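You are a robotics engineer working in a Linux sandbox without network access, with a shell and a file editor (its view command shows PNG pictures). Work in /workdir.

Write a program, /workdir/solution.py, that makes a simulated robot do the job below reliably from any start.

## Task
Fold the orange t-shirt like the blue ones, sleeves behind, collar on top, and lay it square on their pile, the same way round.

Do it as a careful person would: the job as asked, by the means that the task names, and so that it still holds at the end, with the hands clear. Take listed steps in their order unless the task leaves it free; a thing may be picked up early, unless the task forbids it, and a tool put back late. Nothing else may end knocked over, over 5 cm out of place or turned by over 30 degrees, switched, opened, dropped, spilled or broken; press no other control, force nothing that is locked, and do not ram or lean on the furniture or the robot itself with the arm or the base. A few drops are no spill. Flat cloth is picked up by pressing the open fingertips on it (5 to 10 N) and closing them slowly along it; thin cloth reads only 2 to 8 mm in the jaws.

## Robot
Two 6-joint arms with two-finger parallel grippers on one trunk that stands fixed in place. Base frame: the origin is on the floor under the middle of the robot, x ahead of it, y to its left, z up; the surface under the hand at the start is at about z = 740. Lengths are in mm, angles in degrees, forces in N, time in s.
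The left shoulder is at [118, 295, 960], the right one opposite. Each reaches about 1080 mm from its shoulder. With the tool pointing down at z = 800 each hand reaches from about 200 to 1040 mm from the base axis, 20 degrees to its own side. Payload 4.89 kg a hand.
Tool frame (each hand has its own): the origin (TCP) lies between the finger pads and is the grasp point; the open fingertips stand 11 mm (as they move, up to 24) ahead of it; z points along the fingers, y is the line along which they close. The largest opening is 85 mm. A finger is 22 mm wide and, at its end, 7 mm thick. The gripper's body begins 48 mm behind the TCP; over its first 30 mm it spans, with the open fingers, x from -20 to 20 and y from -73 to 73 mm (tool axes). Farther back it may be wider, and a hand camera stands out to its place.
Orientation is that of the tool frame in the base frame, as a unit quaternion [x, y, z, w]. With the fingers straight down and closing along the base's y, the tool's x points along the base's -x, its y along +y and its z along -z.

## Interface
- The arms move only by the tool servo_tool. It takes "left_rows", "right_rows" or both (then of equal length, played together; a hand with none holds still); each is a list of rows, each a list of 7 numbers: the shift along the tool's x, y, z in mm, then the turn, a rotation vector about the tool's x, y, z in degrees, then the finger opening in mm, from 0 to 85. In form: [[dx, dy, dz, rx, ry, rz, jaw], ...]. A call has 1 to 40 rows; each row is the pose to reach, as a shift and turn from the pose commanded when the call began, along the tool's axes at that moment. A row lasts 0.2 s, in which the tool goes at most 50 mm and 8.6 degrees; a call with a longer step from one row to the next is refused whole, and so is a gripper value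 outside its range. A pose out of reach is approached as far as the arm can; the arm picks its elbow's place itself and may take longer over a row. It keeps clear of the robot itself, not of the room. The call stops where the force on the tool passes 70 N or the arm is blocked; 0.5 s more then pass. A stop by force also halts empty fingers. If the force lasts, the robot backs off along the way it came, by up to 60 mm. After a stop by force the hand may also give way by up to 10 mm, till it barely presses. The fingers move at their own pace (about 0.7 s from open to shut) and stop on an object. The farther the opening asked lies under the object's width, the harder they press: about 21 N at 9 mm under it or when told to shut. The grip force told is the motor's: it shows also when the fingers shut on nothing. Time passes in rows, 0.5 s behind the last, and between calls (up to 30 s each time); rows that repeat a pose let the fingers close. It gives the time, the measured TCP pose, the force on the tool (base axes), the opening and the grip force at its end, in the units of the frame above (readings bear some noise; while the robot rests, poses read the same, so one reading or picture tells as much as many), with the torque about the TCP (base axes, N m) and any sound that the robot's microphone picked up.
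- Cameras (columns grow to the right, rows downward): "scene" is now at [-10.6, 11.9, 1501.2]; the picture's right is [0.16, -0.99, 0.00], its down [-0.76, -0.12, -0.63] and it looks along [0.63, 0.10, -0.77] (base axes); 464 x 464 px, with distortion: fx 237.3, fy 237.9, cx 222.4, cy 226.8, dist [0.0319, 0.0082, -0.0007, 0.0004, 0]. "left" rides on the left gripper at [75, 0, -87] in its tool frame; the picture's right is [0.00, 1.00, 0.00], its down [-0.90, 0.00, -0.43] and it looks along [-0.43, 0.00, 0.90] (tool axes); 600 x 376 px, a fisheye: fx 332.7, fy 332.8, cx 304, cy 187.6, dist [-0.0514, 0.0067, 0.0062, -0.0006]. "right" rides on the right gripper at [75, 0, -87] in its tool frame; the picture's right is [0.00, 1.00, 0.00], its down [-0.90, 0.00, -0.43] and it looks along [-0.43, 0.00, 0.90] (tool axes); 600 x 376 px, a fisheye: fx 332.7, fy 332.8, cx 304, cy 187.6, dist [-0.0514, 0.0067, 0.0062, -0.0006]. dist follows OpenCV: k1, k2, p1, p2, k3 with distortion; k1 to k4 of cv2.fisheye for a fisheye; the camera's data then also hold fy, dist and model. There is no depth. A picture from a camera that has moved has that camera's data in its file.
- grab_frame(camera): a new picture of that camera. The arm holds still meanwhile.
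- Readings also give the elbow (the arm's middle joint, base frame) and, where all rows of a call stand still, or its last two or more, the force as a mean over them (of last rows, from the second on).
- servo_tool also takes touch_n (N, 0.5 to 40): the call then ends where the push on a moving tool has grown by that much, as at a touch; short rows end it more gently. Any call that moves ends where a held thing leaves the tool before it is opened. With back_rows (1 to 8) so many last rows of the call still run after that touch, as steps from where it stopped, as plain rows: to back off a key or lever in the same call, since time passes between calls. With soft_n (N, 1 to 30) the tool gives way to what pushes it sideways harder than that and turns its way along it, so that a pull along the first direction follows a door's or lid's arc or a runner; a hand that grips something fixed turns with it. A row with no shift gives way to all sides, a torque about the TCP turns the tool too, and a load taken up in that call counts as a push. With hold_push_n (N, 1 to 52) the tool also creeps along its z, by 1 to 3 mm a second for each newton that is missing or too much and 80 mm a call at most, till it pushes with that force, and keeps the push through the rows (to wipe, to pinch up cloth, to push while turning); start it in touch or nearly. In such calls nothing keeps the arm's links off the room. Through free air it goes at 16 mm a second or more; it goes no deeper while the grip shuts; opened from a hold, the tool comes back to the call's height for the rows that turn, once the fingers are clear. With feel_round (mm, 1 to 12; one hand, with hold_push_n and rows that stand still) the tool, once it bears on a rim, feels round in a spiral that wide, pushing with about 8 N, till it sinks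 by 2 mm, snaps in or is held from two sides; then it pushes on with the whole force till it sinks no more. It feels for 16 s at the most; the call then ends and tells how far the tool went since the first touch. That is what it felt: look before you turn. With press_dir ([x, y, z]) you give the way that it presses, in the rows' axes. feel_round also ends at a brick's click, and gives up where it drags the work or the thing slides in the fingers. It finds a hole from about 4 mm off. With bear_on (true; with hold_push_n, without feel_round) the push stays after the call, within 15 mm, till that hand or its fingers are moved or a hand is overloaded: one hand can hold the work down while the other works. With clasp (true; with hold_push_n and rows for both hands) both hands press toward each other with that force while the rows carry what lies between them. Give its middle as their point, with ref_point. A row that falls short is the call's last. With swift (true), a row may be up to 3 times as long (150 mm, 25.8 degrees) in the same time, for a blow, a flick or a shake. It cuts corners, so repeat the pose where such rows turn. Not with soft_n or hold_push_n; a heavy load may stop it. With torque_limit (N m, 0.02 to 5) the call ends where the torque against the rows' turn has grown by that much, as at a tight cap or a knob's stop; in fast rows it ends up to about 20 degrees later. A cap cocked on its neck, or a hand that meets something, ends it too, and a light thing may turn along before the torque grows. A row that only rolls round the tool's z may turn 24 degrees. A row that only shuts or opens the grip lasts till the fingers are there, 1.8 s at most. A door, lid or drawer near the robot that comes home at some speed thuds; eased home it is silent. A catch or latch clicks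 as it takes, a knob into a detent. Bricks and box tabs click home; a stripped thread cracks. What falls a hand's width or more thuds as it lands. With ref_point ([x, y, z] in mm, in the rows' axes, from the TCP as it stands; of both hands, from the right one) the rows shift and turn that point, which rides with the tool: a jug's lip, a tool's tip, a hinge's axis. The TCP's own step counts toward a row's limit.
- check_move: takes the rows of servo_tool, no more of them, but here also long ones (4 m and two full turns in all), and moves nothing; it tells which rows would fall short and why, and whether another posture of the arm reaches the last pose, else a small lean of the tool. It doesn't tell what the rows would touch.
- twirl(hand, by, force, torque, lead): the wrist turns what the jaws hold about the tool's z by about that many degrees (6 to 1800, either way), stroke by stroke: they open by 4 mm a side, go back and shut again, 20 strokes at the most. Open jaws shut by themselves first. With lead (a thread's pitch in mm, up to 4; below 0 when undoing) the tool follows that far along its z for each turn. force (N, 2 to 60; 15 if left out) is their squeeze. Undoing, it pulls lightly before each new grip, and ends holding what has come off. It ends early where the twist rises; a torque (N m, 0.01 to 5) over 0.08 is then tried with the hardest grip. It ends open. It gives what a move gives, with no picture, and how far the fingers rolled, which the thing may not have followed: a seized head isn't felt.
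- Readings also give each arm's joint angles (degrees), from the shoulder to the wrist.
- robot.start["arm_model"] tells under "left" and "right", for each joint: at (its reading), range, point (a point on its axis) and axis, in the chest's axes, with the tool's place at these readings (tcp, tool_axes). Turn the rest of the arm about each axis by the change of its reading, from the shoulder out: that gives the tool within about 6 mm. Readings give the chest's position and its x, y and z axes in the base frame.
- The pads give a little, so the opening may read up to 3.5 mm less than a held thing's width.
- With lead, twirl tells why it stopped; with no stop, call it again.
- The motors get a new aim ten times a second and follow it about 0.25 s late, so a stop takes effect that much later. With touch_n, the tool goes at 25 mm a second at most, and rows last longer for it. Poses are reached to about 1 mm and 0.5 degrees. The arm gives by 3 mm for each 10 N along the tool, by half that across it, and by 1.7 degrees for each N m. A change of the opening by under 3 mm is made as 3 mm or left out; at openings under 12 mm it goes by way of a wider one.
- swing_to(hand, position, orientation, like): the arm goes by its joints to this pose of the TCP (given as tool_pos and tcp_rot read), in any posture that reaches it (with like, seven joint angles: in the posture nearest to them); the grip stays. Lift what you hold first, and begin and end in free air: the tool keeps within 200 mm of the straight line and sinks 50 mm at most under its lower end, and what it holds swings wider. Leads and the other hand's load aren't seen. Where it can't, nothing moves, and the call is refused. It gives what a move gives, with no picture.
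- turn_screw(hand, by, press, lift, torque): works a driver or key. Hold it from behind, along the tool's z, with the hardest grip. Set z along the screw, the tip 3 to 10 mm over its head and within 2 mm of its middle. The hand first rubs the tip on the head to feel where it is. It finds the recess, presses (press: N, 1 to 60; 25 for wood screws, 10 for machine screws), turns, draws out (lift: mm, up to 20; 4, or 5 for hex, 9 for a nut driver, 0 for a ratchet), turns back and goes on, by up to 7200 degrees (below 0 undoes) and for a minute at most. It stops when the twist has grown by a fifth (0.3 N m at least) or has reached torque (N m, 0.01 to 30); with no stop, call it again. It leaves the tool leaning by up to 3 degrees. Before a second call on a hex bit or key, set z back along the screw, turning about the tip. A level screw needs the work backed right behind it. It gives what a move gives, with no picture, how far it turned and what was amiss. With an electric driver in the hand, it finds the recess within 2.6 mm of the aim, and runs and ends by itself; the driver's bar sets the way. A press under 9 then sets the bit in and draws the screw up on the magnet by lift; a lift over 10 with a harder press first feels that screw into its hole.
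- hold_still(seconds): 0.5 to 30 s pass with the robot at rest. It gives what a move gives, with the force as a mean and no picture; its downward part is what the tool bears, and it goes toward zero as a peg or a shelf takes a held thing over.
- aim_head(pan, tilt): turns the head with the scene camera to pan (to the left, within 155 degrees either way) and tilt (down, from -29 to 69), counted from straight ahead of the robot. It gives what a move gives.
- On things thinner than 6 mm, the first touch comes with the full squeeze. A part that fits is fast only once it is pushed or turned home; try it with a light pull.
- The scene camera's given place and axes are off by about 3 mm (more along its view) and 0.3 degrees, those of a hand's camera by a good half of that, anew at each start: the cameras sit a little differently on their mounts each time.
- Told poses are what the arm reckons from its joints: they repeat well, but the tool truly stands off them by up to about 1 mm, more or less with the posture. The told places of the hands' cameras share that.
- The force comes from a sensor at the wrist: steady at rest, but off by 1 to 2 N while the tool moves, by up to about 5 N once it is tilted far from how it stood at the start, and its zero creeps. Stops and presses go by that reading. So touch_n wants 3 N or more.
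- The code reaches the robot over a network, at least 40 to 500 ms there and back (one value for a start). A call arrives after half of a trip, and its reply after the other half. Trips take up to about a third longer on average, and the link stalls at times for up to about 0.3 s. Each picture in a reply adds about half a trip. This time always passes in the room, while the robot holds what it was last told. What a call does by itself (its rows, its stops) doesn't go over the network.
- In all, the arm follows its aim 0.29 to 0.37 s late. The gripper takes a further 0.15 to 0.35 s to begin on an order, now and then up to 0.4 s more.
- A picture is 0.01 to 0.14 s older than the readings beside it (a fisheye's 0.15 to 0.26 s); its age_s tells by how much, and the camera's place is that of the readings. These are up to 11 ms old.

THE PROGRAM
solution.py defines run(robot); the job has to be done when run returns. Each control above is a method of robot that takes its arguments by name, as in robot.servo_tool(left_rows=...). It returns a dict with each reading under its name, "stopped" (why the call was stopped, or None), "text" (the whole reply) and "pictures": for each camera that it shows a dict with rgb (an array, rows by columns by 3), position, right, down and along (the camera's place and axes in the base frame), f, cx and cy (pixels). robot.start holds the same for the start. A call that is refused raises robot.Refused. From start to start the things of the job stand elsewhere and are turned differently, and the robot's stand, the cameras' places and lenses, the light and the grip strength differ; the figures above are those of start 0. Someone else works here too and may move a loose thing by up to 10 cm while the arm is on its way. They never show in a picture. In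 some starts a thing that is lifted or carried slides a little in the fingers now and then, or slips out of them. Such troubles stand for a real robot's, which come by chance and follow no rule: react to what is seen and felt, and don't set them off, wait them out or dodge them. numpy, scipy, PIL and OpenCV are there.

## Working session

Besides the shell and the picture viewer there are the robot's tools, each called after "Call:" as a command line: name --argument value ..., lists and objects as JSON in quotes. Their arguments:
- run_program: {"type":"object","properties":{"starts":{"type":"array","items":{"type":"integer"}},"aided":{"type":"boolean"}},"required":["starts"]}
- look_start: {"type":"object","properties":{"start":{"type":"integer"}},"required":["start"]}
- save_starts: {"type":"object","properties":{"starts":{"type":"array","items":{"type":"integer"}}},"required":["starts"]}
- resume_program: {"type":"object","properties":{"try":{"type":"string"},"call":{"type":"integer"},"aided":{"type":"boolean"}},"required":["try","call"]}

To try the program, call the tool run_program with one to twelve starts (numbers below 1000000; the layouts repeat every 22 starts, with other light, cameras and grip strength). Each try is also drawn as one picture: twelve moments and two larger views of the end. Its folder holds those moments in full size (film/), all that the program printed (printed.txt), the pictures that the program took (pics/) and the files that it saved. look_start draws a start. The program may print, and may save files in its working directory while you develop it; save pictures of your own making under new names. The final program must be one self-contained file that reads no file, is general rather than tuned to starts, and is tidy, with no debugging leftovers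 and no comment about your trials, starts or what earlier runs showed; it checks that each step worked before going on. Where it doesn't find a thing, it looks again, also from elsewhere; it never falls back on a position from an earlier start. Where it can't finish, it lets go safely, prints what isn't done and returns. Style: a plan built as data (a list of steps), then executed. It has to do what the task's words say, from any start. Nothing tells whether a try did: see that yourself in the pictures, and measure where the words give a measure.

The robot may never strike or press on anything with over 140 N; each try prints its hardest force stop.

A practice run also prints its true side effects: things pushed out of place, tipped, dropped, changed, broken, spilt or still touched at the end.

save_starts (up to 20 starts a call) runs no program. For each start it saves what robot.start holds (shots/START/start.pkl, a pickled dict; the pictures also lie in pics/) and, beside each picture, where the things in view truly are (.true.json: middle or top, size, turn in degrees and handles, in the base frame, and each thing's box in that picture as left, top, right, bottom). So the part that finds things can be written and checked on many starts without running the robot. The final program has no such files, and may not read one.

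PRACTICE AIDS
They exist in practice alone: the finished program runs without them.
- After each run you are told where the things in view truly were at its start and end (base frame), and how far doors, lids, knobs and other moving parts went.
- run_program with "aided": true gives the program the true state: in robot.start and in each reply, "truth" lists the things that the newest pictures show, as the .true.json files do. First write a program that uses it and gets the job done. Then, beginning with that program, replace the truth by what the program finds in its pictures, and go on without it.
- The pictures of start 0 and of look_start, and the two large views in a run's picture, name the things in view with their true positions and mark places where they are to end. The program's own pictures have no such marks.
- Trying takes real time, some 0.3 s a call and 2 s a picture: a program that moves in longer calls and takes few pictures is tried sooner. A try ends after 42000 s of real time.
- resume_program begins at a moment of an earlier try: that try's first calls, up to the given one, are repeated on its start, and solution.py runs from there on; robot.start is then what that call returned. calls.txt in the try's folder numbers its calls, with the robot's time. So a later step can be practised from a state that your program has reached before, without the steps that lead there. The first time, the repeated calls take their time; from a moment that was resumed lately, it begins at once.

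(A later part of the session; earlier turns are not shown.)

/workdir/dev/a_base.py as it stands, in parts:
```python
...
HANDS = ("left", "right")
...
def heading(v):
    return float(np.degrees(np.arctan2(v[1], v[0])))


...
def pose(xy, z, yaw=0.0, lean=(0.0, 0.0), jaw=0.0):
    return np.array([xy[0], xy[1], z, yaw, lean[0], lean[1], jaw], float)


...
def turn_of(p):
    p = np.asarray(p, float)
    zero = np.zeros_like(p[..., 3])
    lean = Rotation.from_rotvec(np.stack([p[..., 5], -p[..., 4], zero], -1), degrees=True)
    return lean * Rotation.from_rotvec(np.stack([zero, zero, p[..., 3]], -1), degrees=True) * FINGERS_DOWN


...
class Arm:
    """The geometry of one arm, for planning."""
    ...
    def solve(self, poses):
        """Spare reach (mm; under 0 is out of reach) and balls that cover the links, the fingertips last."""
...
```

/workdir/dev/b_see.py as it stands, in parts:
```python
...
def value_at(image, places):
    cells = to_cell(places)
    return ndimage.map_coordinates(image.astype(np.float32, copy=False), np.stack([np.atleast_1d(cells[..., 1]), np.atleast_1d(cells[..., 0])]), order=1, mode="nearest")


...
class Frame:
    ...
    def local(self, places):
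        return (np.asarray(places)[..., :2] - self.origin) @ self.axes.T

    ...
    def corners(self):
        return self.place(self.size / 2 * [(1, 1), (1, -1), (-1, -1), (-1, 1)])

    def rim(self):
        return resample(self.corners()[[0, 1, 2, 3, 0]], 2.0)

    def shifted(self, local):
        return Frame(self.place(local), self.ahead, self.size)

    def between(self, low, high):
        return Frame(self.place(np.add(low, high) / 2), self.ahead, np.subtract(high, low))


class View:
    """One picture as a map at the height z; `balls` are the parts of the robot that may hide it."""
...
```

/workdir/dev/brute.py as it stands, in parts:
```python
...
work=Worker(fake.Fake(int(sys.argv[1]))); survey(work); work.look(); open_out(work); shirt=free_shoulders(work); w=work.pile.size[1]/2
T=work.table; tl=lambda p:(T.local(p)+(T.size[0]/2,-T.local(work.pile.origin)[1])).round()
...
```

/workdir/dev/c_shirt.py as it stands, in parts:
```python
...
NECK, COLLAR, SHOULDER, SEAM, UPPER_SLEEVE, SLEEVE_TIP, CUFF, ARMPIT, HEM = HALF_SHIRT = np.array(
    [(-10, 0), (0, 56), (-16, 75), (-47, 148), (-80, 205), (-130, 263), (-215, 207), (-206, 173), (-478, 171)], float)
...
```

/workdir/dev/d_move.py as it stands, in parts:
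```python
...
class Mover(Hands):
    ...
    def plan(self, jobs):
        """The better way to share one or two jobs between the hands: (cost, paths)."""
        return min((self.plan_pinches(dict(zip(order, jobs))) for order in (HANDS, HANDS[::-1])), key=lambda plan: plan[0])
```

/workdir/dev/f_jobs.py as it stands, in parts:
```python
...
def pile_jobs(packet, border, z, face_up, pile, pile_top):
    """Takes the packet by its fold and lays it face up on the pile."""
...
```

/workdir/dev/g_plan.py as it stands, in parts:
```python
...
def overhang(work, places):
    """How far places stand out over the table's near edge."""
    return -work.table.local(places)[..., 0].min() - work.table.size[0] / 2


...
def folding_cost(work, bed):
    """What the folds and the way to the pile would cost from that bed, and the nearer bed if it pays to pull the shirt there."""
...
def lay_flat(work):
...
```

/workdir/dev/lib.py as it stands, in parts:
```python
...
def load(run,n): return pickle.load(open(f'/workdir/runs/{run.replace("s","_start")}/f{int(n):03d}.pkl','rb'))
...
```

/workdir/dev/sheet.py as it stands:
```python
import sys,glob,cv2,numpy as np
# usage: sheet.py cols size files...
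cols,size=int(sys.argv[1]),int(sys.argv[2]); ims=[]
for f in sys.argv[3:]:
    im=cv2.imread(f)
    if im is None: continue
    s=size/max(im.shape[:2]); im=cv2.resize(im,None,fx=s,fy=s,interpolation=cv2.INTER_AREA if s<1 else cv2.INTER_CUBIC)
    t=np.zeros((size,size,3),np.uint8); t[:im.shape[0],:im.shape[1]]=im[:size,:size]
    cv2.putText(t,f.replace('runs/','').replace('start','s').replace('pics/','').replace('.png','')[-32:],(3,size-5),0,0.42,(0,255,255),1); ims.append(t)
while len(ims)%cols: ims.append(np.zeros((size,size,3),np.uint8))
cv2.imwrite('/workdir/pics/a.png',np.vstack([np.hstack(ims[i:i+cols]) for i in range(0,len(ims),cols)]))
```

View /workdir/pics/a.png

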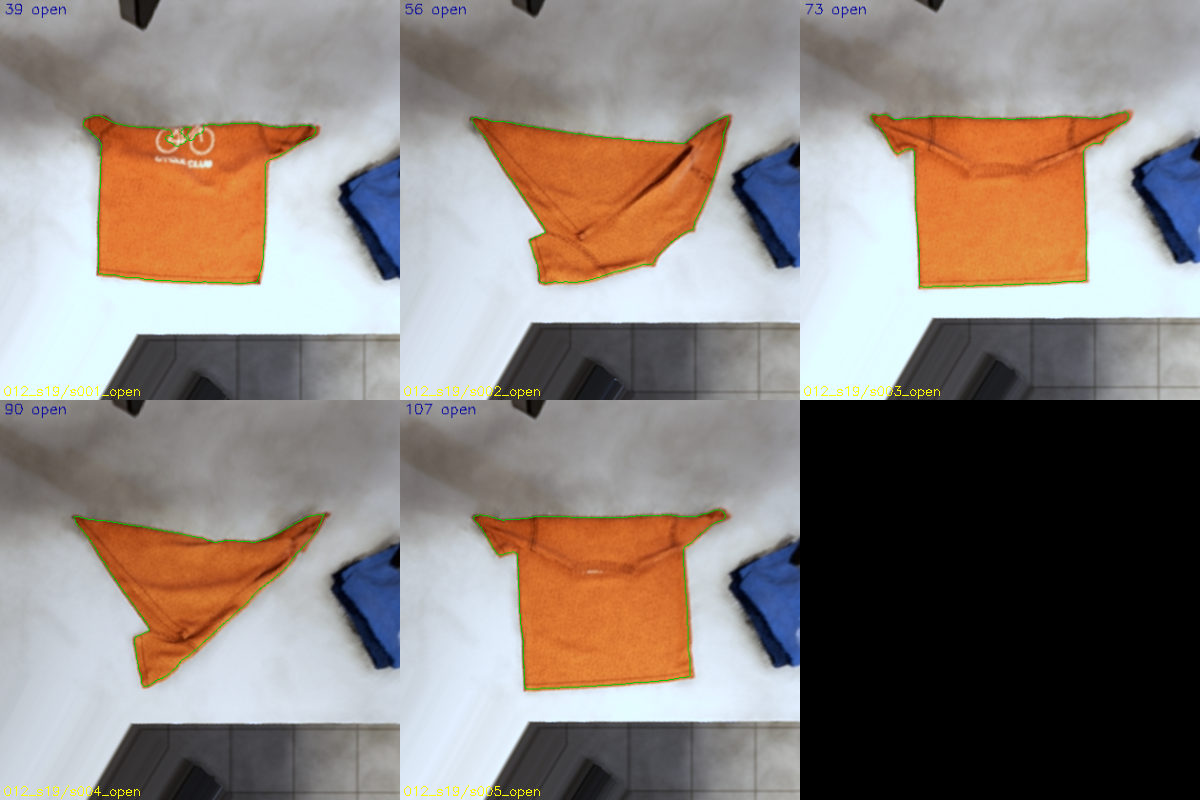

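```bash
cd /workdir && cat dev/brute.py dev/lib.py dev/dry.sh dev/dryall.sh dev/mk.py; cat dev/fake.py
```

```text
import sys,os; os.makedirs('/tmp/b'+sys.argv[1],exist_ok=True); os.chdir('/tmp/b'+sys.argv[1]); sys.path[:0]=['/workdir','/workdir/dev']
import solution as S, fake; from solution import *
S.V=dict(DEFAULT); open('log.txt','w')
work=Worker(fake.Fake(int(sys.argv[1]))); survey(work); work.look(); open_out(work); shirt=free_shoulders(work); w=work.pile.size[1]/2
T=work.table; tl=lambda p:(T.local(p)+(T.size[0]/2,-T.local(work.pile.origin)[1])).round()
def lay_only(bed,spot=172):
    jobs=shoulder_jobs(shirt,work.sight.border,bed,False,spot,15); out=[]
    for order in (HANDS,HANDS[::-1]):
        out.append([int(work.room_for(h,work.leaning(h,np.array([changed(p,yaw=heading(work.arm[h].outward(p))) for p in t[3:]])))[0].min()) for h,(_,t) in zip(order,jobs)])
    return out
import sys,pickle,glob,re,json,time
exec(''.join(open(f'/workdir/dev/{n}.py').read() for n in ('a_base','b_see','c_shirt','d_move','e_work','f_jobs')))
np.set_printoptions(linewidth=250,suppress=True)
def load(run,n): return pickle.load(open(f'/workdir/runs/{run.replace("s","_start")}/f{int(n):03d}.pkl','rb'))
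def sight(run,ns,z):
    vs=[View(load(run,n)[0],z) for n in ns]
    ms=[garment(v,v.orange) for v in vs]
    m=blobs(np.any([v.orange&m for v,m in zip(vs,ms)],0)&np.all([v.orange|~v.seen for v in vs],0),1000)[0]; m=ndimage.binary_fill_holes(m)
    return Sight(m,outline(m),vs)
def edges(F,b,at,axis=0):
    q=F.local(b); out=[]
    for a in at:
        w=q[abs(q[:,axis]-a)<3,1-axis]; out.append((int(w.max()),int(w.min())) if len(w) else None)
    return out
mkdir -p /tmp/w && cd /tmp/w && rm -f /tmp/w/* && PYTHONPATH=$PYTHONPATH:/workdir:/workdir/dev python3 -B -c "
import solution, fake
solution.run(fake.Fake(${1:-0}))" && grep -v truth log.txt
one() { mkdir -p /tmp/w$1 && cd /tmp/w$1 && rm -f * && { PYTHONPATH=$PYTHONPATH:/workdir:/workdir/dev OMP_NUM_THREADS=1 OPENBLAS_NUM_THREADS=1 python3 -B -c "
import solution, fake
solution.run(fake.Fake($1))" 2>&1 >/dev/null | tail -3; cat log.txt; } | awk -v s=$1 '/cost/{o=o" "int($2)} /Error|SETBACK|File/{if($0!=p&&k++<2)o=o" "substr($0,1,90);p=$0} / bed /{if($(NF-1)!=b){b=$(NF-1);bed=$0};n++} /t=/{l=$1" "$2" "$3} END{print "== "s":"bed" n="n" |"o" | "l}'; rm -f /tmp/w$1/*.pkl; }
export -f one; printf '%s\n' "$@" | xargs -P2 -I{} bash -c 'one {}'
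import sys,pickle
# mk.py eN 'dict of start -> params'
V={round(pickle.load(open(f'/workdir/shots/{s}/start.pkl','rb'))['pictures']['scene']['f'],1):v for s,v in eval(sys.argv[2]).items()}
src=''.join(open(f'/workdir/dev/{n}.py').read() for n in ('a_base','b_see','c_shirt','d_move','e_work','f_jobs','dbg'))+f'VARIANTS={V}\n'+open(f'/workdir/dev/{sys.argv[1]}.py').read()
open('/workdir/solution.py','w').write(src)
"""Kinematic stand-in for the robot with a scripted flat cloth: catches crashes and infeasible plans before a real try."""
import pickle, json, numpy as np, cv2
from scipy.spatial.transform import Rotation as R
import solution as S
def rays(p):
    h, w = p['rgb'].shape[:2]; g = np.stack(np.meshgrid(np.arange(w), np.arange(h)), -1).astype('f8').reshape(-1, 1, 2)
    K = np.array([[p['f'], 0, p['cx']], [0, p['fy'], p['cy']], [0, 0, 1.]])
    u = cv2.fisheye.undistortPoints(g, K, np.array(p['dist'])) if p.get('model') == 'fisheye' else cv2.undistortPoints(g, K, np.array(p['dist']))
    return np.dstack([u.reshape(h, w, 2), np.ones((h, w))])
def fill(polys):
    m = np.zeros(S.MAP_SHAPE, 'u1')
    for p in polys: cv2.fillPoly(m, [S.to_cell(p).round().astype('i4')], 1)
    return m > 0
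def rigid(a, b, pts, flip=False):
    a, b, z = (np.array(x) @ [1, 1j] for x in (a, b, pts))
    if flip: a, z = a.conj(), z.conj()
    t = (b[1] - b[0]) / (a[1] - a[0]); z = (z - a.mean()) * t / abs(t) + b.mean(); return np.c_[z.real, z.imag]
def fold(mask, on, d):
    P = S.MAP_PLACES; s = (P - on) @ d
    return (mask | (S.value_at(mask, P - 2 * s[..., None] * d) > .5)) & (s > 0)
class Fake:
    class Refused(Exception): pass
    def __init__(s, n):
        s.start = pickle.load(open(f'/workdir/shots/{n}/start.pkl', 'rb'))
        tr = s.start['truth'] = json.load(open(f'/workdir/shots/{n}/pics/000_scene.true.json'))['things']
        s.r = dict(s.start); s.rays = {k: rays(p) for k, p in s.start['pictures'].items()}; s.pan = 0
        s.table = S.Frame(*pickle.load(open('/workdir/dev/tables.pkl', 'rb'))[n % 22], (750, 1450))
        s.pile = S.Frame(tr[1]['centre'][:2], S.direction(tr[1]['yaw'] + 90), (232, 206))
        c = np.array(tr[0]['centre'][:2]); k = np.array(tr[0]['own_corners'][3][:2]); a = S.heading(k - c)
        s.mask = fill([[c + 130 * S.direction(a)] + [c + 95 * S.direction(a + t) for t in range(20, 341, 20)]])
        s.held = {}; s.stage = 0; s.way = {}; s.poly = None; s.z = 744
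    def tip(s, h): return (s.r[h + '_tool_pos'] + R.from_quat(s.r[h + '_tcp_rot']).apply([0, 0, 24]))[:2]
    def released(s):
        a, b = [s.held[h] for h in s.held], [s.tip(h) for h in s.held]; way = s.way[next(iter(s.held))]
        if len(a) == 1:
            if s.z > 780: s.mask = fill([S.outline(s.mask) + b[0] - a[0]])
            elif s.stage > 1: s.mask = fold(s.mask, (a[0] + b[0]) / 2, S.unit(b[0] - a[0]))
            return
        s.stage += 1
        if s.stage == 1:
            k = [S.CUFF * S.MIRROR + (10, 0), S.HEM + (20, -20)]
            s.poly = min((rigid(k, b, S.WHOLE_SHIRT, f) for f in (0, 1)), key=lambda p: p[0] @ way)
            n = S.left_of(S.unit(b[0] - b[1])); s.mask = fold(fill([s.poly]), b[0], -n * np.sign(n @ way))
        elif s.stage == 2:
            s.poly = min((rigid(a, b, s.poly, f) for f in (0, 1)), key=lambda p: S.resample(p, 5).mean(0) @ way); s.mask = fill([s.poly])
        elif s.mask.sum() * 4 < 62000:
            s.mask = fill([min((rigid(a, b, S.outline(s.mask), f) for f in (0, 1)), key=lambda p: p.mean(0) @ way)]); s.z = 792 if s.pile.depth(S.MAP_PLACES[s.mask].mean(0)) > -80 else 744
        elif np.linalg.norm(np.mean(b, 0) - np.mean(a, 0)) > 50:
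            s.mask = fold(s.mask, np.mean(a + b, 0), S.unit(np.mean(b, 0) - np.mean(a, 0)))
    def servo_tool(s, swift=False, **kw):
        if s.stage > 1 and len(s.held) == 2 and len(kw) == 2:
            P = {}
            for h in s.held:
                a = np.array(kw[h + '_rows']); q = R.from_quat(s.r[h + '_tcp_rot'])
                P[h] = s.r[h + '_tool_pos'] + q.apply(a[:, :3]) + (q * R.from_rotvec(a[:, 3:6], degrees=True)).apply([0, 0, 24])
            k = np.cumprod(abs(P['left'][:, 2] - 754) < 0.6).sum()
            if k > 1 and len(P['left']) > 8:
                s.mask = fill([rigid([s.held[h] for h in P], [P[h][k - 1, :2] for h in P], S.outline(s.mask))]); s.held = {h: P[h][k - 1, :2] for h in P}
        s.r = r = dict(s.r); opened = []
        for h in ('left', 'right'):
            if h + '_rows' in kw:
                a = np.array([[0] * 7] + kw[h + '_rows']); k = 3 if swift else 1
                t = R.from_rotvec(a[:, 3:6], degrees=True)
                assert len(a) <= 41 and np.linalg.norm(np.diff(a[:, :3], axis=0), axis=1).max() <= 50 * k and np.degrees((t[:-1].inv() * t[1:]).magnitude().max()) <= 8.6 * k
                q = R.from_quat(r[h + '_tcp_rot']); w = q.apply(a[-1, :3] - a[max(0, len(a) - 5), :3])[:2]
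                if np.linalg.norm(w) > 10: s.way[h] = S.unit(w)
                r[h + '_tool_pos'] = list(r[h + '_tool_pos'] + q.apply(a[-1, :3])); r[h + '_tcp_rot'] = list((q * t[-1]).as_quat()); r[h + '_width'] = max(a[-1, 6], 3)
                r[h + '_wrist_force'] = [0, 0, 6] if (r[h + '_tool_pos'] + (q * t[-1]).apply([0, 0, 24]))[2] < 765 and a[-1, 6] > 0 else [0, -2 if h == 'left' else 2, 0]
                if a[-1, 6] == 0 and h not in s.held: s.held[h] = s.tip(h)
                if a[-1, 6] > 0 and h in s.held: opened.append(h)
        if opened:
            s.held = dict(sorted(s.held.items())); s.released(); s.held = {h: s.tip(h) for h in s.held if h not in opened}
        if len(s.held) == 1 and s.stage == 0:
            h = next(iter(s.held)); s.mask = fill([S.Frame(s.tip(h), s.way[h]).place([(0, 0), (-250, 80), (-430, 30), (-350, -70)])])
        r['t'] += 0.2 * len(a) + 0.5
        return r
    def grab_frame(s, camera):
        p = dict(s.start['pictures'][camera])
        if camera != 'scene':
            q = R.from_quat(s.r[camera + '_tcp_rot'])
            p.update(position=s.r[camera + '_tool_pos'] + q.apply([75, 0, -87]), right=q.apply([0, 1, 0]), down=q.apply([-.9026, 0, -.4305]), along=q.apply([-.4305, 0, .9026]))
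        else:
            q = R.from_euler('yz', [50, s.pan], degrees=True); p.update(right=q.apply([0, -1, 0]), down=q.apply([0, 0, -1]), along=q.apply([1, 0, 0]))
        d = s.rays[camera] @ np.array([p['right'], p['down'], p['along']]); im = np.full(d.shape, 70, 'u1'); pos = np.array(p['position'])
        at = lambda z: pos[:2] + d[..., :2] * ((z - pos[2]) / np.minimum(d[..., 2:], -1e-3))
        im[s.table.depth(at(740)) > 0] = 190
        for z in (745, 760, 775): im[s.pile.depth(at(z)) > 0] = (35, 65, 140)
        im[s.pile.between((-90, -50), (-30, 50)).depth(at(781)) > 0] = 200
        im[(s.pile.between((-80, -40), (-40, 40)).depth(at(781)) > 0)] = (35, 65, 140)
        im[(S.value_at(s.mask, at(s.z)) > .5) & (s.table.depth(at(s.z)) > -20)] = (200, 80, 20)
        if s.z > 780: im[S.Frame(S.MAP_PLACES[s.mask].mean(0), s.pile.ahead).between((-90, -50), (-70, 50)).depth(at(800)) > 0] = 200
        p['rgb'] = cv2.GaussianBlur(im, (0, 0), 0.8)
        return dict(s.r, pictures={camera: p})
    def aim_head(s, pan, tilt): s.pan = pan; return s.r
    def hold_still(s, seconds): return dict(s.r)
class Replay(Fake):
    """Gives the pictures of a real try, camera by camera in their order."""
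    def __init__(s, run):
        import re
        super().__init__(int(run.split('s')[1]) if int(run.split('s')[1]) < 40 else int(run.split('s')[1]) % 22); s.dir = '/workdir/runs/' + run.replace('s', '_start')
        s.pics = [(int(n), c) for n, c in re.findall(r'#(\d+) pic (\w+)', open(s.dir + '/log.txt').read())]
    def released(s): pass
    def grab_frame(s, camera):
        k = next((i for i, p in enumerate(s.pics[:3]) if p[1] == camera), None)
        if k is None: raise SystemExit('out of pictures')
        n = s.pics.pop(k)[0]; p, t = pickle.load(open(f'{s.dir}/f{n:03d}.pkl', 'rb'))
        return dict(s.r, pictures={camera: p})
```

```bash
cd /workdir && grep -v "truth\|pic " runs/012_start22/log.txt | tail -32 | cut -c1-200; python3 - <<'E'
import pickle,glob
fs=sorted(glob.glob('runs/012_start22/f*.pkl'))
for f in (fs[0],fs[-1]):
    p,t=pickle.load(open(f,'rb'))
    for x in t:
        if 'orange' not in x['name']: print(f,x)
E
```

```text
   unmoved 0 0
#113 2810s t=228.5 n=4 l[709,-34,766] F[-1.2,-0.2,6.2] w36.4 r[568,-37,768] F[-1.3,-0.1,6.9] w36.4 
#114 2864s t=230.4 n=2 l[710,-34,768] F[-0.2,2.1,9.1] w3.6 r[568,-36,769] F[-1.8,1.8,10.2] w2.9 
#115 3005s t=235.5 n=18 l[709,410,786] F[0.0,-1.8,0.8] w3.2 r[561,406,784] F[-1.8,-0.1,1.5] w2.9 
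#116 3043s t=237.0 n=1 l[710,410,785] F[-0.2,-1.5,0.4] w21.2 r[560,406,783] F[-1.7,0.8,2.0] w20.9 
#117 3076s t=238.6 n=5 l[710,430,907] F[0.1,-0.7,-0.3] w21.2 r[538,411,901] F[-2.2,0.8,1.2] w20.9 
#118 3078s t=240.7 n=5 l[424,438,1263] F[0.5,-0.3,0.0] w85.3 r[424,183,1263] F[0.1,1.0,-0.4] w85.3 
   packet [231. 212.] 0.5
#122 3083s t=244.8 n=5 l[360,340,1164] F[0.1,-0.1,0.0] w85.3 r[614,-194,1134] F[0.8,-0.9,-0.9] w85.3 
   cost 67.6 [('l', [0.0, -15.0, -0.0], [113.0, 15.0, -10.0], [113.0, 38.0, 0.0]), ('r', [0.0, 15.0, 0.0], [113.0, 3.0, 18.0], [113.0, 26.0, 28.0])] (0, 60)
#125 3089s t=250.2 n=7 l[714,210,874] F[-0.3,1.0,0.3] w50.0 r[589,212,873] F[-1.0,-0.2,1.0] w50.4 
   unmoved 0 0
   unmoved 0 0
#129 3113s t=253.1 n=4 l[714,211,769] F[-2.4,2.5,13.1] w50.8 r[590,214,768] F[-0.7,1.4,9.5] w51.1 
#130 3212s t=256.0 n=2 l[715,211,772] F[-0.2,2.7,13.8] w7.6 r[590,214,771] F[-0.3,4.2,15.3] w7.2 
#131 3324s t=260.5 n=19 l[620,-54,1048] F[2.9,-5.1,-0.5] w6.8 r[674,-179,1046] F[-1.7,4.6,0.0] w6.8 
   follow [ 7. -3.] 2.1
#136 3440s t=265.3 n=11 l[419,-142,812] F[4.0,-5.2,0.2] w6.8 r[473,-265,810] F[-0.3,5.2,7.2] w7.2 
#137 3487s t=267.9 n=1 l[418,-141,811] F[1.5,-2.2,-0.1] w33.5 r[472,-266,811] F[-0.9,0.3,4.5] w33.8 
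#138 3513s t=270.4 n=5 l[390,-138,926] F[1.6,-1.9,-0.2] w33.5 r[454,-286,923] F[-1.4,1.3,2.4] w33.8 
#139 3515s t=273.2 n=6 l[361,340,1165] F[0.7,-0.4,0.2] w85.3 r[590,-137,1132] F[0.5,-1.2,-0.7] w85.3 
   END size [ 15. -16.] ends [[1.0, 41.0], [-15.0, 57.0]] turn 0.8 out 5 fill 0.96
   cost 0.2 [('r', [24.0, -0.0, -0.0], [23.0, -12.0, 27.0])]
#142 3519s t=276.9 n=3 l[360,341,1163] F[0.1,-0.1,-0.2] w85.3 r[579,-250,906] F[0.2,0.4,0.1] w36.4 
   unmoved 0 0
#145 3539s t=279.7 n=4 r[578,-247,808] F[-8.9,7.1,29.8] w39.2 
#146 3576s t=281.4 n=2 r[580,-249,812] F[-1.4,3.4,13.7] w4.0 
#147 3619s t=283.4 n=7 r[612,-310,809] F[-0.4,1.5,3.4] w3.6 
#148 3644s t=284.9 n=1 r[611,-310,809] F[1.5,1.2,1.7] w33.5 
#149 3657s t=286.5 n=5 r[620,-332,928] F[0.8,-0.9,-0.8] w33.5 
#150 3658s t=288.0 n=3 l[360,340,1164] F[0.0,0.2,-0.2] w85.3 r[614,-195,1133] F[0.6,-0.9,-0.1] w85.3 
   END size [12.  1.] ends [[3.0, -3.0], [-13.0, -5.0]] turn 3.8 out 7 fill 0.93
runs/012_start22/f152.pkl {'name': 'folded blue t-shirt', 'centre': [587.0, -255.0, 771.0], 'size': [215.0, 244.0, 21.0], 'yaw': -63.0, 'tilt': 0, 'foot_top_z': [761.0, 781.0]}
runs/012_start22/f152.pkl {'name': 'folded blue t-shirt', 'centre': [593.0, -245.0, 750.0], 'size': [215.0, 244.0, 21.0], 'yaw': -65.0, 'tilt': 0, 'foot_top_z': [738.0, 762.0]}
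```

```bash
cd /workdir && python3 dev/mk.py g_plan "{}" && cat > /tmp/q.py <<'E'
exec(open('/workdir/dev/brute.py').read())
P=work.pile
print('pile',P.origin.round(),round(heading(P.ahead)),'table ahead',round(heading(T.ahead)),'edge dist',tl(P.corners())[:,0])
for h in HANDS: print(h,[round(np.linalg.norm(c-work.arm[h].base[:2])) for c in P.corners()])
lay_flat(work); bed=work.shirt
c,pulled=folding_cost(work,bed); then=pulled or bed
packet=then.between((HEM[0]/2,-w),(0,w)); print('packet',packet.origin.round(),round(heading(packet.ahead)),'in pile frame',P.local(packet.corners()).round().tolist())
for a in (0,-30,-60,-90,-120):
    print(a,[round(min(999,work.plan(pile_jobs(packet,packet.rim(),740,False,P.shifted((a,b)),work.pile_top))[0])) for b in (0,30,60,90,120,160)],round(overhang(work,P.shifted((a,0)).corners())),flush=True)
E
(OMP_NUM_THREADS=1 python3 /tmp/q.py 2 > /tmp/q2.txt 2>&1 &  OMP_NUM_THREADS=1 python3 /tmp/q.py 10 > /tmp/q10.txt 2>&1; wait); cat /tmp/q2.txt /tmp/q10.txt
```

```text
pile [ 790. -470.] 25 table ahead 0 edge dist [311. 396. 184.  99.]
left [1088, 1283, 1230, 1026]
right [797, 884, 695, 581]
packet [635. 223.] 90 in pile frame [[108.0, 846.0], [296.0, 760.0], [197.0, 542.0], [9.0, 628.0]]
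0 [999, 38, 23, 21, 20, 17] -99
-30 [999, 27, 23, 21, 19, 17] -71
-60 [999, 26, 23, 21, 19, 17] -44
-90 [51, 26, 26, 25, 20, 24] -17
-120 [43, 38, 36, 34, 33, 30] 11
pile [ 532. -528.] -61 table ahead -45 edge dist [354. 297.  73. 130.]
left [1176, 1184, 953, 943]
right [639, 509, 330, 508]
packet [ 649. -248.] -135 in pile frame [[-56.0, 152.0], [-254.0, 95.0], [-320.0, 325.0], [-122.0, 382.0]]
0 [999, 999, 999, 999, 999, 999] -73
-30 [999, 999, 999, 999, 999, 999] -44
-60 [999, 999, 999, 999, 999, 999] -15
-90 [21, 21, 22, 23, 26, 32] 14
-120 [17, 18, 18, 18, 18, 18] 43
```

```bash
cd /workdir && grep -l -i "slipped\|left the\|leaves" runs/*/log.txt runs/*/printed.txt | tr '\n' ' '; echo; for r in 009 010 011; do echo "== $r"; grep -v "truth\|pic \|unmoved" runs/${r}_start29/log.txt | grep -i -B1 "slip\|left the\|SETBACK" | cut -c1-230 | head -24; done
```

```text
runs/010_start21/log.txt runs/011_start29/log.txt runs/010_start21/printed.txt runs/011_start29/printed.txt 
== 009
== 010
#16 292s t=28.4 n=1 r[259,23,1263] F[0.9,0.4,0.0] w85.1 
   SETBACK the hands cannot reach to the trailing corner
--
#31 808s t=55.7 n=5 r[478,182,1009] F[0.2,0.2,0.0] w50.0 
   SETBACK the shirt had to be fetched from out of the left hand's reach
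--
#44 1299s t=78.0 n=1 r[258,25,1263] F[0.2,0.3,0.1] w85.1 
   SETBACK the hands cannot reach to the trailing corner
== 011
#22 724s t=43.0 n=2 r[450,133,768] F[-0.5,0.4,8.5] w1.9 
#23 797s t=45.1 n=9 l[468,440,974] F[0.3,-0.1,-1.2] w4.8 r[453,31,975] F[-0.1,0.6,0.0] w0.0 stopped in row 6 (right hand): the held thing left the tool; the commanded pose is now the measured one
   SETBACK a move stopped short: stopped in row 6 (right hand): the held thing left the tool; the commanded pose is now the measured one
--
#35 1148s t=66.0 n=4 l[641,88,768] F[-2.0,0.9,12.2] w41.1 
#36 1212s t=67.8 n=2 l[641,87,771] F[-1.1,-0.6,4.8] w4.8 stopped in row 2 (left hand): the held thing left the tool; the commanded pose is now the measured one
   SETBACK a move stopped short: stopped in row 2 (left hand): the held thing left the tool; the commanded pose is now the measured one
--
#61 2115s t=122.9 n=5 l[445,221,1262] F[0.0,-0.2,-1.2] w85.1 r[446,-35,1264] F[0.4,1.1,-0.3] w85.1 
   SETBACK the collar does not lie open yet
--
#82 2631s t=169.7 n=5 l[447,218,1264] F[-0.7,-0.7,-1.4] w85.1 r[448,-36,1265] F[0.4,-0.1,0.6] w85.1 
   SETBACK the collar does not lie open yet
```

```bash
cd /workdir && for d in runs/010_* runs/011_* runs/012_*; do e=$(grep -m1 "END" $d/log.txt); [ -n "$e" ] && echo "$d $e | $(grep -B30 -m1 END $d/log.txt | grep follow | tail -1)"; done; grep "cost" runs/012_start27/log.txt | tail -1; grep -h "out of reach\|would meet" runs/01[0-2]*/log.txt | cut -c1-300 | head -20
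```

```text
runs/011_start12    END size [15. -7.] ends [[9.0, -3.0], [-5.0, 1.0]] turn -1.6 out 8 fill 0.96 |    follow [0. 6.] 1.5
runs/011_start18    END size [ 6. 14.] ends [[-8.0, -7.0], [-14.0, -21.0]] turn -0.1 out 7 fill 0.93 |    follow [1. 0.] 1.8
runs/011_start2    END size [ 13. -20.] ends [[-3.0, -9.0], [-18.0, 11.0]] turn 1.7 out 13 fill 0.9 |    follow [ 3. -1.] 4.1
runs/011_start21    END size [14.  1.] ends [[9.0, -15.0], [-5.0, -18.0]] turn -1.7 out 9 fill 0.96 |    follow [-2.  6.] 0.3
runs/011_start38    END size [ 24. -27.] ends [[22.0, -14.0], [-2.0, 6.0]] turn -6.0 out 11 fill 0.87 |    follow [-0. -1.] -0.1
runs/012_start14    END size [9. 5.] ends [[1.0, -1.0], [-9.0, -7.0]] turn 1.4 out 9 fill 0.96 |    follow [3. 3.] -0.2
runs/012_start22    END size [ 15. -16.] ends [[1.0, 41.0], [-15.0, 57.0]] turn 0.8 out 5 fill 0.96 |    follow [ 7. -3.] 2.1
runs/012_start23    END size [ 13. -39.] ends [[13.0, 88.0], [-2.0, 119.0]] turn 4.7 out 14 fill 0.94 |    follow [-1. -6.] 1.3
runs/012_start24    END size [ 16. -16.] ends [[0.0, 40.0], [-12.0, 51.0]] turn -1.8 out 9 fill 0.95 |    follow [-3.  0.] -2.7
runs/012_start25    END size [14.  7.] ends [[1.0, -7.0], [-10.0, -19.0]] turn -2.7 out 10 fill 0.95 |    follow [11.  1.] 4.2
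runs/012_start30    END size [14. -6.] ends [[3.0, -6.0], [-9.0, -2.0]] turn -2.4 out 7 fill 0.96 |    follow [ 2. -3.] -4.2
runs/012_start34    END size [20. -2.] ends [[14.0, -7.0], [-10.0, -10.0]] turn -4.2 out 10 fill 0.95 |    follow [5. 5.] 1.2
runs/012_start37    END size [1. 7.] ends [[-154.0, -16.0], [-155.0, -23.0]] turn -0.7 out 10 fill 0.91 |    follow [2. 2.] 0.6
runs/012_start6    END size [6. 8.] ends [[-6.0, -2.0], [-11.0, -10.0]] turn -0.5 out 10 fill 0.94 |    follow [-4.  5.] 0.7
   cost 78.1 [('l', [-111.0, -5.0, -14.0], [-76.0, 15.0, -37.0], [-76.0, 10.0, -39.0]), ('r', [-111.0, -0.0, -0.0], [-76.0, -2.0, 30.0], [-76.0, 10.0, 33.0])] (0, 0)
#96 2616s t=185.0 n=1 r[744,-507,805] F[-1.8,-0.3,1.1] w40.3  right hand out of reach, approached as far as the arm can: row 1 (row 1: the arm can't take that pose from this posture; short by 0.0 mm and
#143 3614s t=327.8 n=1 l[398,-310,803] F[-2.0,-1.6,0.0] w34.3 r[393,-460,814] F[0.6,-0.6,1.2] w34.3  right hand out of reach, approached as far as the arm can: row 1 (row 1: the arm can't take that pose from this posture; short by 0.0 mm and
#107 2607s t=211.4 n=11 l[264,-305,834] F[2.5,-2.4,0.5] w6.0 r[300,-454,839] F[-0.3,2.7,-0.9] w4.4  right hand out of reach, approached as far as the arm can: row 9 (row 9: the arm would meet the robot's body; short by 5.0 mm and 0.0 degree
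#109 2716s t=214.6 n=4 l[257,-276,936] F[1.9,-0.5,-0.8] w39.6  left hand out of reach, approached as far as the arm can: row 4 (row 4: the arm would meet the other arm; short by 12.0 mm and 0.0 degrees)
#85 2054s t=164.4 n=20 l[211,63,789] F[0.5,-0.9,0.1] w2.3 r[211,-80,789] F[0.3,1.0,0.7] w3.1  left hand out of reach, approached as far as the arm can: row 20 (row 20: the arm would meet the robot's body; short by 4.0 mm and 0.0 degre right hand out of reach, approached as far as the arm can: row 20
#121 3241s t=284.8 n=20 l[300,190,787] F[0.0,-1.0,1.1] w2.8 r[216,69,790] F[-1.1,0.7,0.7] w2.8  right hand out of reach, approached as far as the arm can: row 20 (row 20: the arm would meet the robot's body; short by 4.0 mm and 0.0 degr
#122 3268s t=286.4 n=1 l[300,189,788] F[0.1,0.2,0.9] w20.7 r[217,70,789] F[0.8,0.0,2.0] w20.5  right hand out of reach, approached as far as the arm can: row 1 (row 1: the arm would meet the robot's body; short by 3.0 mm and 0.0 degree
```

```bash
cd /workdir && ls runs/012_start27 runs/012_start27/film | grep -v pkl | tr '\n' ' '; python3 dev/sheet.py 2 640 $(ls runs/012_start27/film/* | tail -4)
```

```text
runs/012_start27: calls.txt film film.png log.txt pics printed.txt s001_open.png s002_flat.png s003_side.png s004_side.png s005_half.png solution.py  runs/012_start27/film: 00_0s.png 01_10s.png 02_24s.png 03_47s.png 04_60s.png 05_103s.png 06_125s.png 07_143s.png 08_160s.png 09_191s.png 10_209s.png 11_220s.png 
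```

View /workdir/pics/a.png

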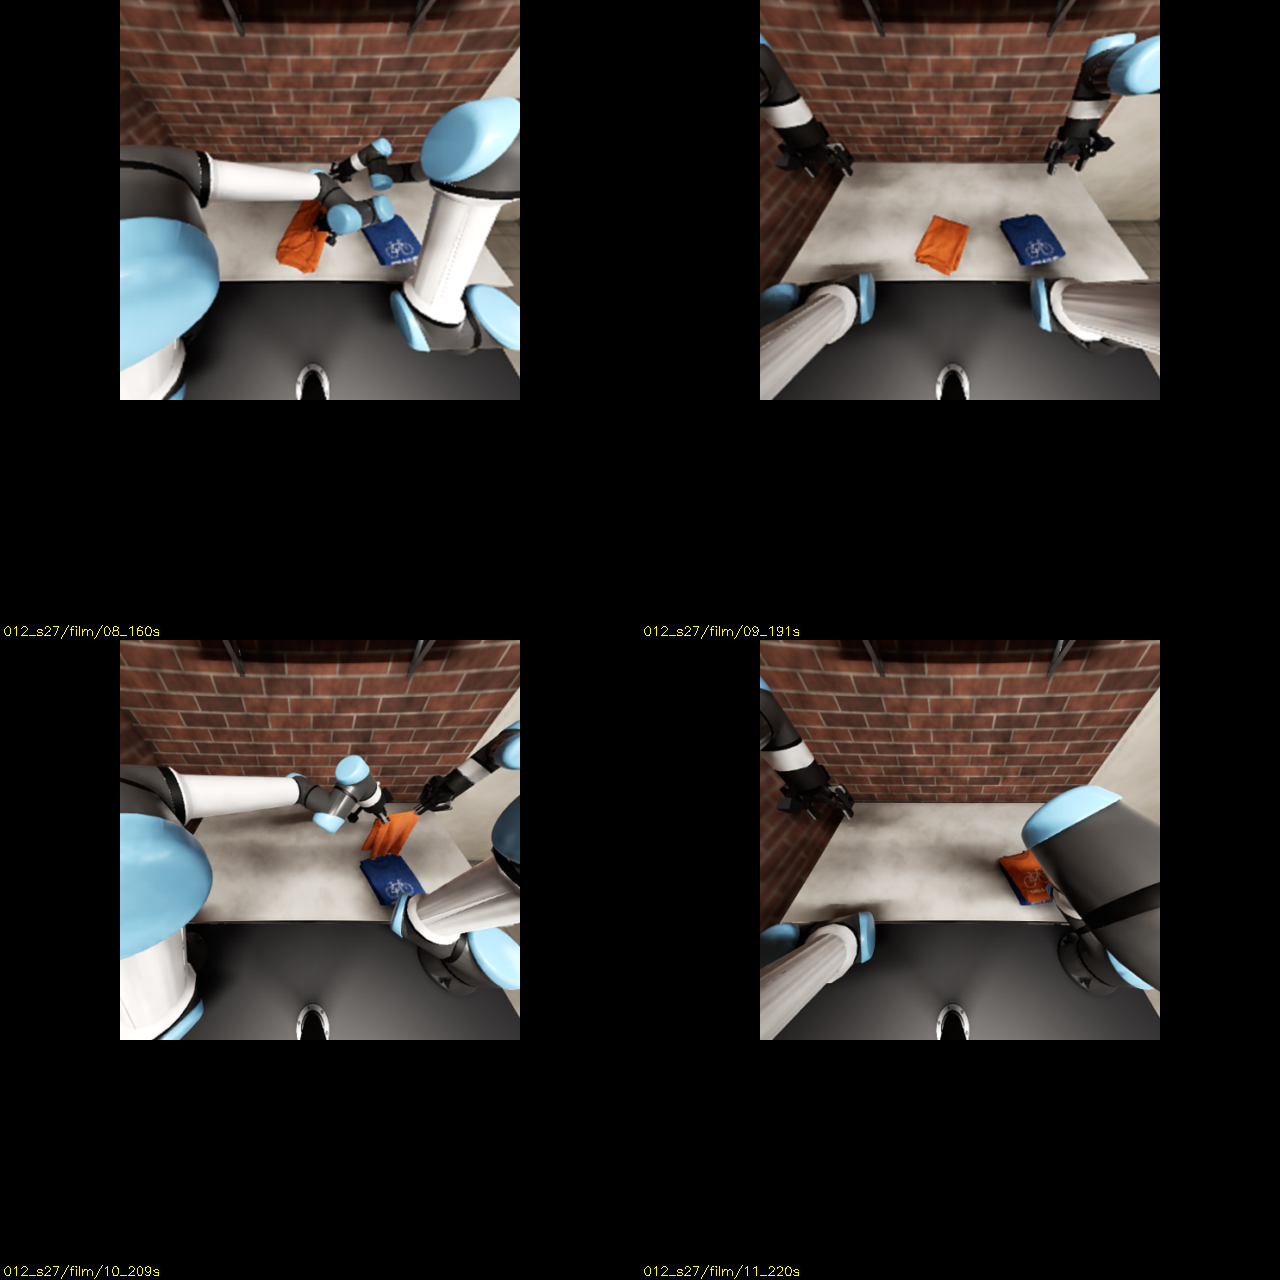

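```bash
cd /workdir && grep -A12 "^#107" runs/012_start27/log.txt | cut -c1-420; python3 - <<'E'
exec(open('/workdir/dev/lib.py').read())
st=pickle.load(open('shots/27/start.pkl','rb'))
A={h:Arm(st,h) for h in HANDS}
print(A['right'].base)
def P(tcp,yaw,lean,jaw=0):
    p=pose(tcp[:2],tcp[2],yaw,lean,jaw); p[:3]+=24*turn_of(p).apply([0,0,1]); return p
p=P([300,-454,839],-76,(8,32))
s,c,r=A['right'].solve(p); c=c[0]
print(s); print(np.c_[c,r,np.linalg.norm(c[:,:2]-A['right'].base[:2],axis=1)-r, (np.linalg.norm(c[:,None]-c[None,:6],axis=2)-r[:6]).min(1)-r].round()[[0,1,5,13,14,17,18,21,22,24,26,27,28,29,32]])
v=View(st['pictures']['scene'],798)
for y in (0,-150,150): 
    xs=np.arange(120,300,4); g=value_at(v.grey,np.c_[xs,0*xs+y]); print(y,xs[np.argmax(np.diff(g))])
E
grep -B3 "^#85 " runs/012_start14/log.txt runs/012_start34/log.txt runs/011_start*/log.txt | grep "211,63" | cut -c1-60; grep "cost" runs/012_start14/log.txt runs/012_start34/log.txt runs/012_start23/log.txt | cut -c1-220
```

```text
#107 2607s t=211.4 n=11 l[264,-305,834] F[2.5,-2.4,0.5] w6.0 r[300,-454,839] F[-0.3,2.7,-0.9] w4.4  right hand out of reach, approached as far as the arm can: row 9 (row 9: the arm would meet the robot's body; short by 5.0 mm and 0.0 degree
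   SETBACK a move stopped short: a hand fell short of its pose
#108 2668s t=213.1 n=1 l[265,-305,834] F[1.4,-0.7,0.1] w39.6 
#109 2716s t=214.6 n=4 l[257,-276,936] F[1.9,-0.5,-0.8] w39.6  left hand out of reach, approached as far as the arm can: row 4 (row 4: the arm would meet the other arm; short by 12.0 mm and 0.0 degrees)
#110 2780s t=216.7 n=7 l[359,341,1157] F[0.1,0.5,0.0] w84.8 
#111 2823s t=218.2 n=1 r[300,-455,839] F[-0.1,0.8,-0.5] w40.4 
#112 2831s t=219.7 n=4 r[293,-479,956] F[-0.5,0.9,-1.7] w40.4 
[  59.9 -420.   959.9]
[39.18018959]
[[ 188. -369.  960.   66.   72. -132.]
 [ 178. -342. 1040.   66.   75. -132.]
 [ 135. -235. 1359.   66.  134. -132.]
 [ 117. -546. 1089.   52.   87.  100.]
 [ 105. -551. 1089.   48.   91.  112.]
 [ 236. -500. 1089.   48.  145.   61.]
 [ 229. -483. 1098.   48.  132.   47.]
 [ 268. -582. 1042.   48.  216.  127.]
 [ 265. -592. 1059.   45.  223.  145.]
 [ 276. -551.  993.   45.  207.   93.]
 [ 286. -509.  927.   45.  198.   63.]
 [ 277. -467.  931.   26.  197.   43.]
 [ 270. -443.  945.   26.  185.   19.]
 [ 248. -494.  879.   24.  178.   71.]
 [ 336. -479.  903.   24.  258.  102.]]
0 168
-150 168
150 168
runs/012_start34/log.txt:#85 2054s t=164.4 n=20 l[211,63,789
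runs/012_start14/log.txt:   cost 9.6 [('l', [81.0, 0.0, 0.0], [90.0, -40.0, -0.0]), ('r', [81.0, 0.0, 0.0], [90.0, -30.0, 6.0])]
runs/012_start14/log.txt:   cost 23.0 [('l', [-70.0, 5.0, -14.0], [-70.0, 40.0, 0.0]), ('r', [90.0, -0.0, 15.0], [90.0, 40.0, 0.0])]
runs/012_start14/log.txt:   cost 30.7 [('l', [0.0, -0.0, -0.0], [0.0, -15.0, -25.0]), ('r', [0.0, 30.0, 0.0], [0.0, 33.0, 20.0])]
runs/012_start14/log.txt:   cost 27.8 [('l', [0.0, -15.0, -0.0], [94.0, 43.0, -39.0], [94.0, 36.0, -13.0]), ('r', [0.0, 15.0, 0.0], [94.0, 9.0, 16.0], [94.0, 34.0, 17.0])] (0, 0)
runs/012_start34/log.txt:   cost 2.4 [('l', [-2.0, -0.0, 0.0], [-2.0, -1.0, -40.0]), ('r', [-2.0, -0.0, 0.0], [-2.0, -1.0, -40.0])]
runs/012_start34/log.txt:   cost 2.3 [('l', [-2.0, 0.0, -0.0], [-2.0, 1.0, 40.0]), ('r', [-2.0, 0.0, -0.0], [-2.0, 1.0, 40.0])]
runs/012_start34/log.txt:   cost 3.6 [('l', [-91.0, -0.0, -0.0], [-91.0, 25.0, -1.0]), ('r', [89.0, -0.0, -0.0], [89.0, 25.0, -1.0])]
runs/012_start34/log.txt:   cost 22.3 [('l', [-92.0, -0.0, -0.0], [-100.0, 23.0, -35.0], [-100.0, 32.0, -21.0]), ('r', [88.0, -0.0, -0.0], [80.0, 5.0, -1.0], [80.0, 17.0, -3.0])] (0, 0)
runs/012_start23/log.txt:   cost 4.8 [('l', [-1.0, -0.0, 0.0], [-1.0, -1.0, -40.0]), ('r', [-1.0, -0.0, 0.0], [-1.0, 6.0, -36.0])]
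runs/012_start23/log.txt:   cost 5.9 [('l', [-2.0, 0.0, -0.0], [-2.0, 8.0, 36.0]), ('r', [-2.0, 0.0, -0.0], [-2.0, 1.0, 40.0])]
runs/012_start23/log.txt:   cost 3.9 [('l', [-93.0, -0.0, -0.0], [-93.0, 25.0, -1.0]), ('r', [87.0, -0.0, -0.0], [87.0, 25.0, -1.0])]
runs/012_start23/log.txt:   cost 79.8 [('l', [-93.0, -0.0, -0.0], [-96.0, 7.0, -31.0], [-96.0, 31.0, -34.0]), ('r', [87.0, -0.0, -0.0], [84.0, 8.0, 29.0], [84.0, 21.0, 28.0])] (0, 110)
runs/012_start23/log.txt:   cost 0.2 [('r', [-2.0, -0.0, 0.0], [-6.0, 0.0, 0.0])]
```

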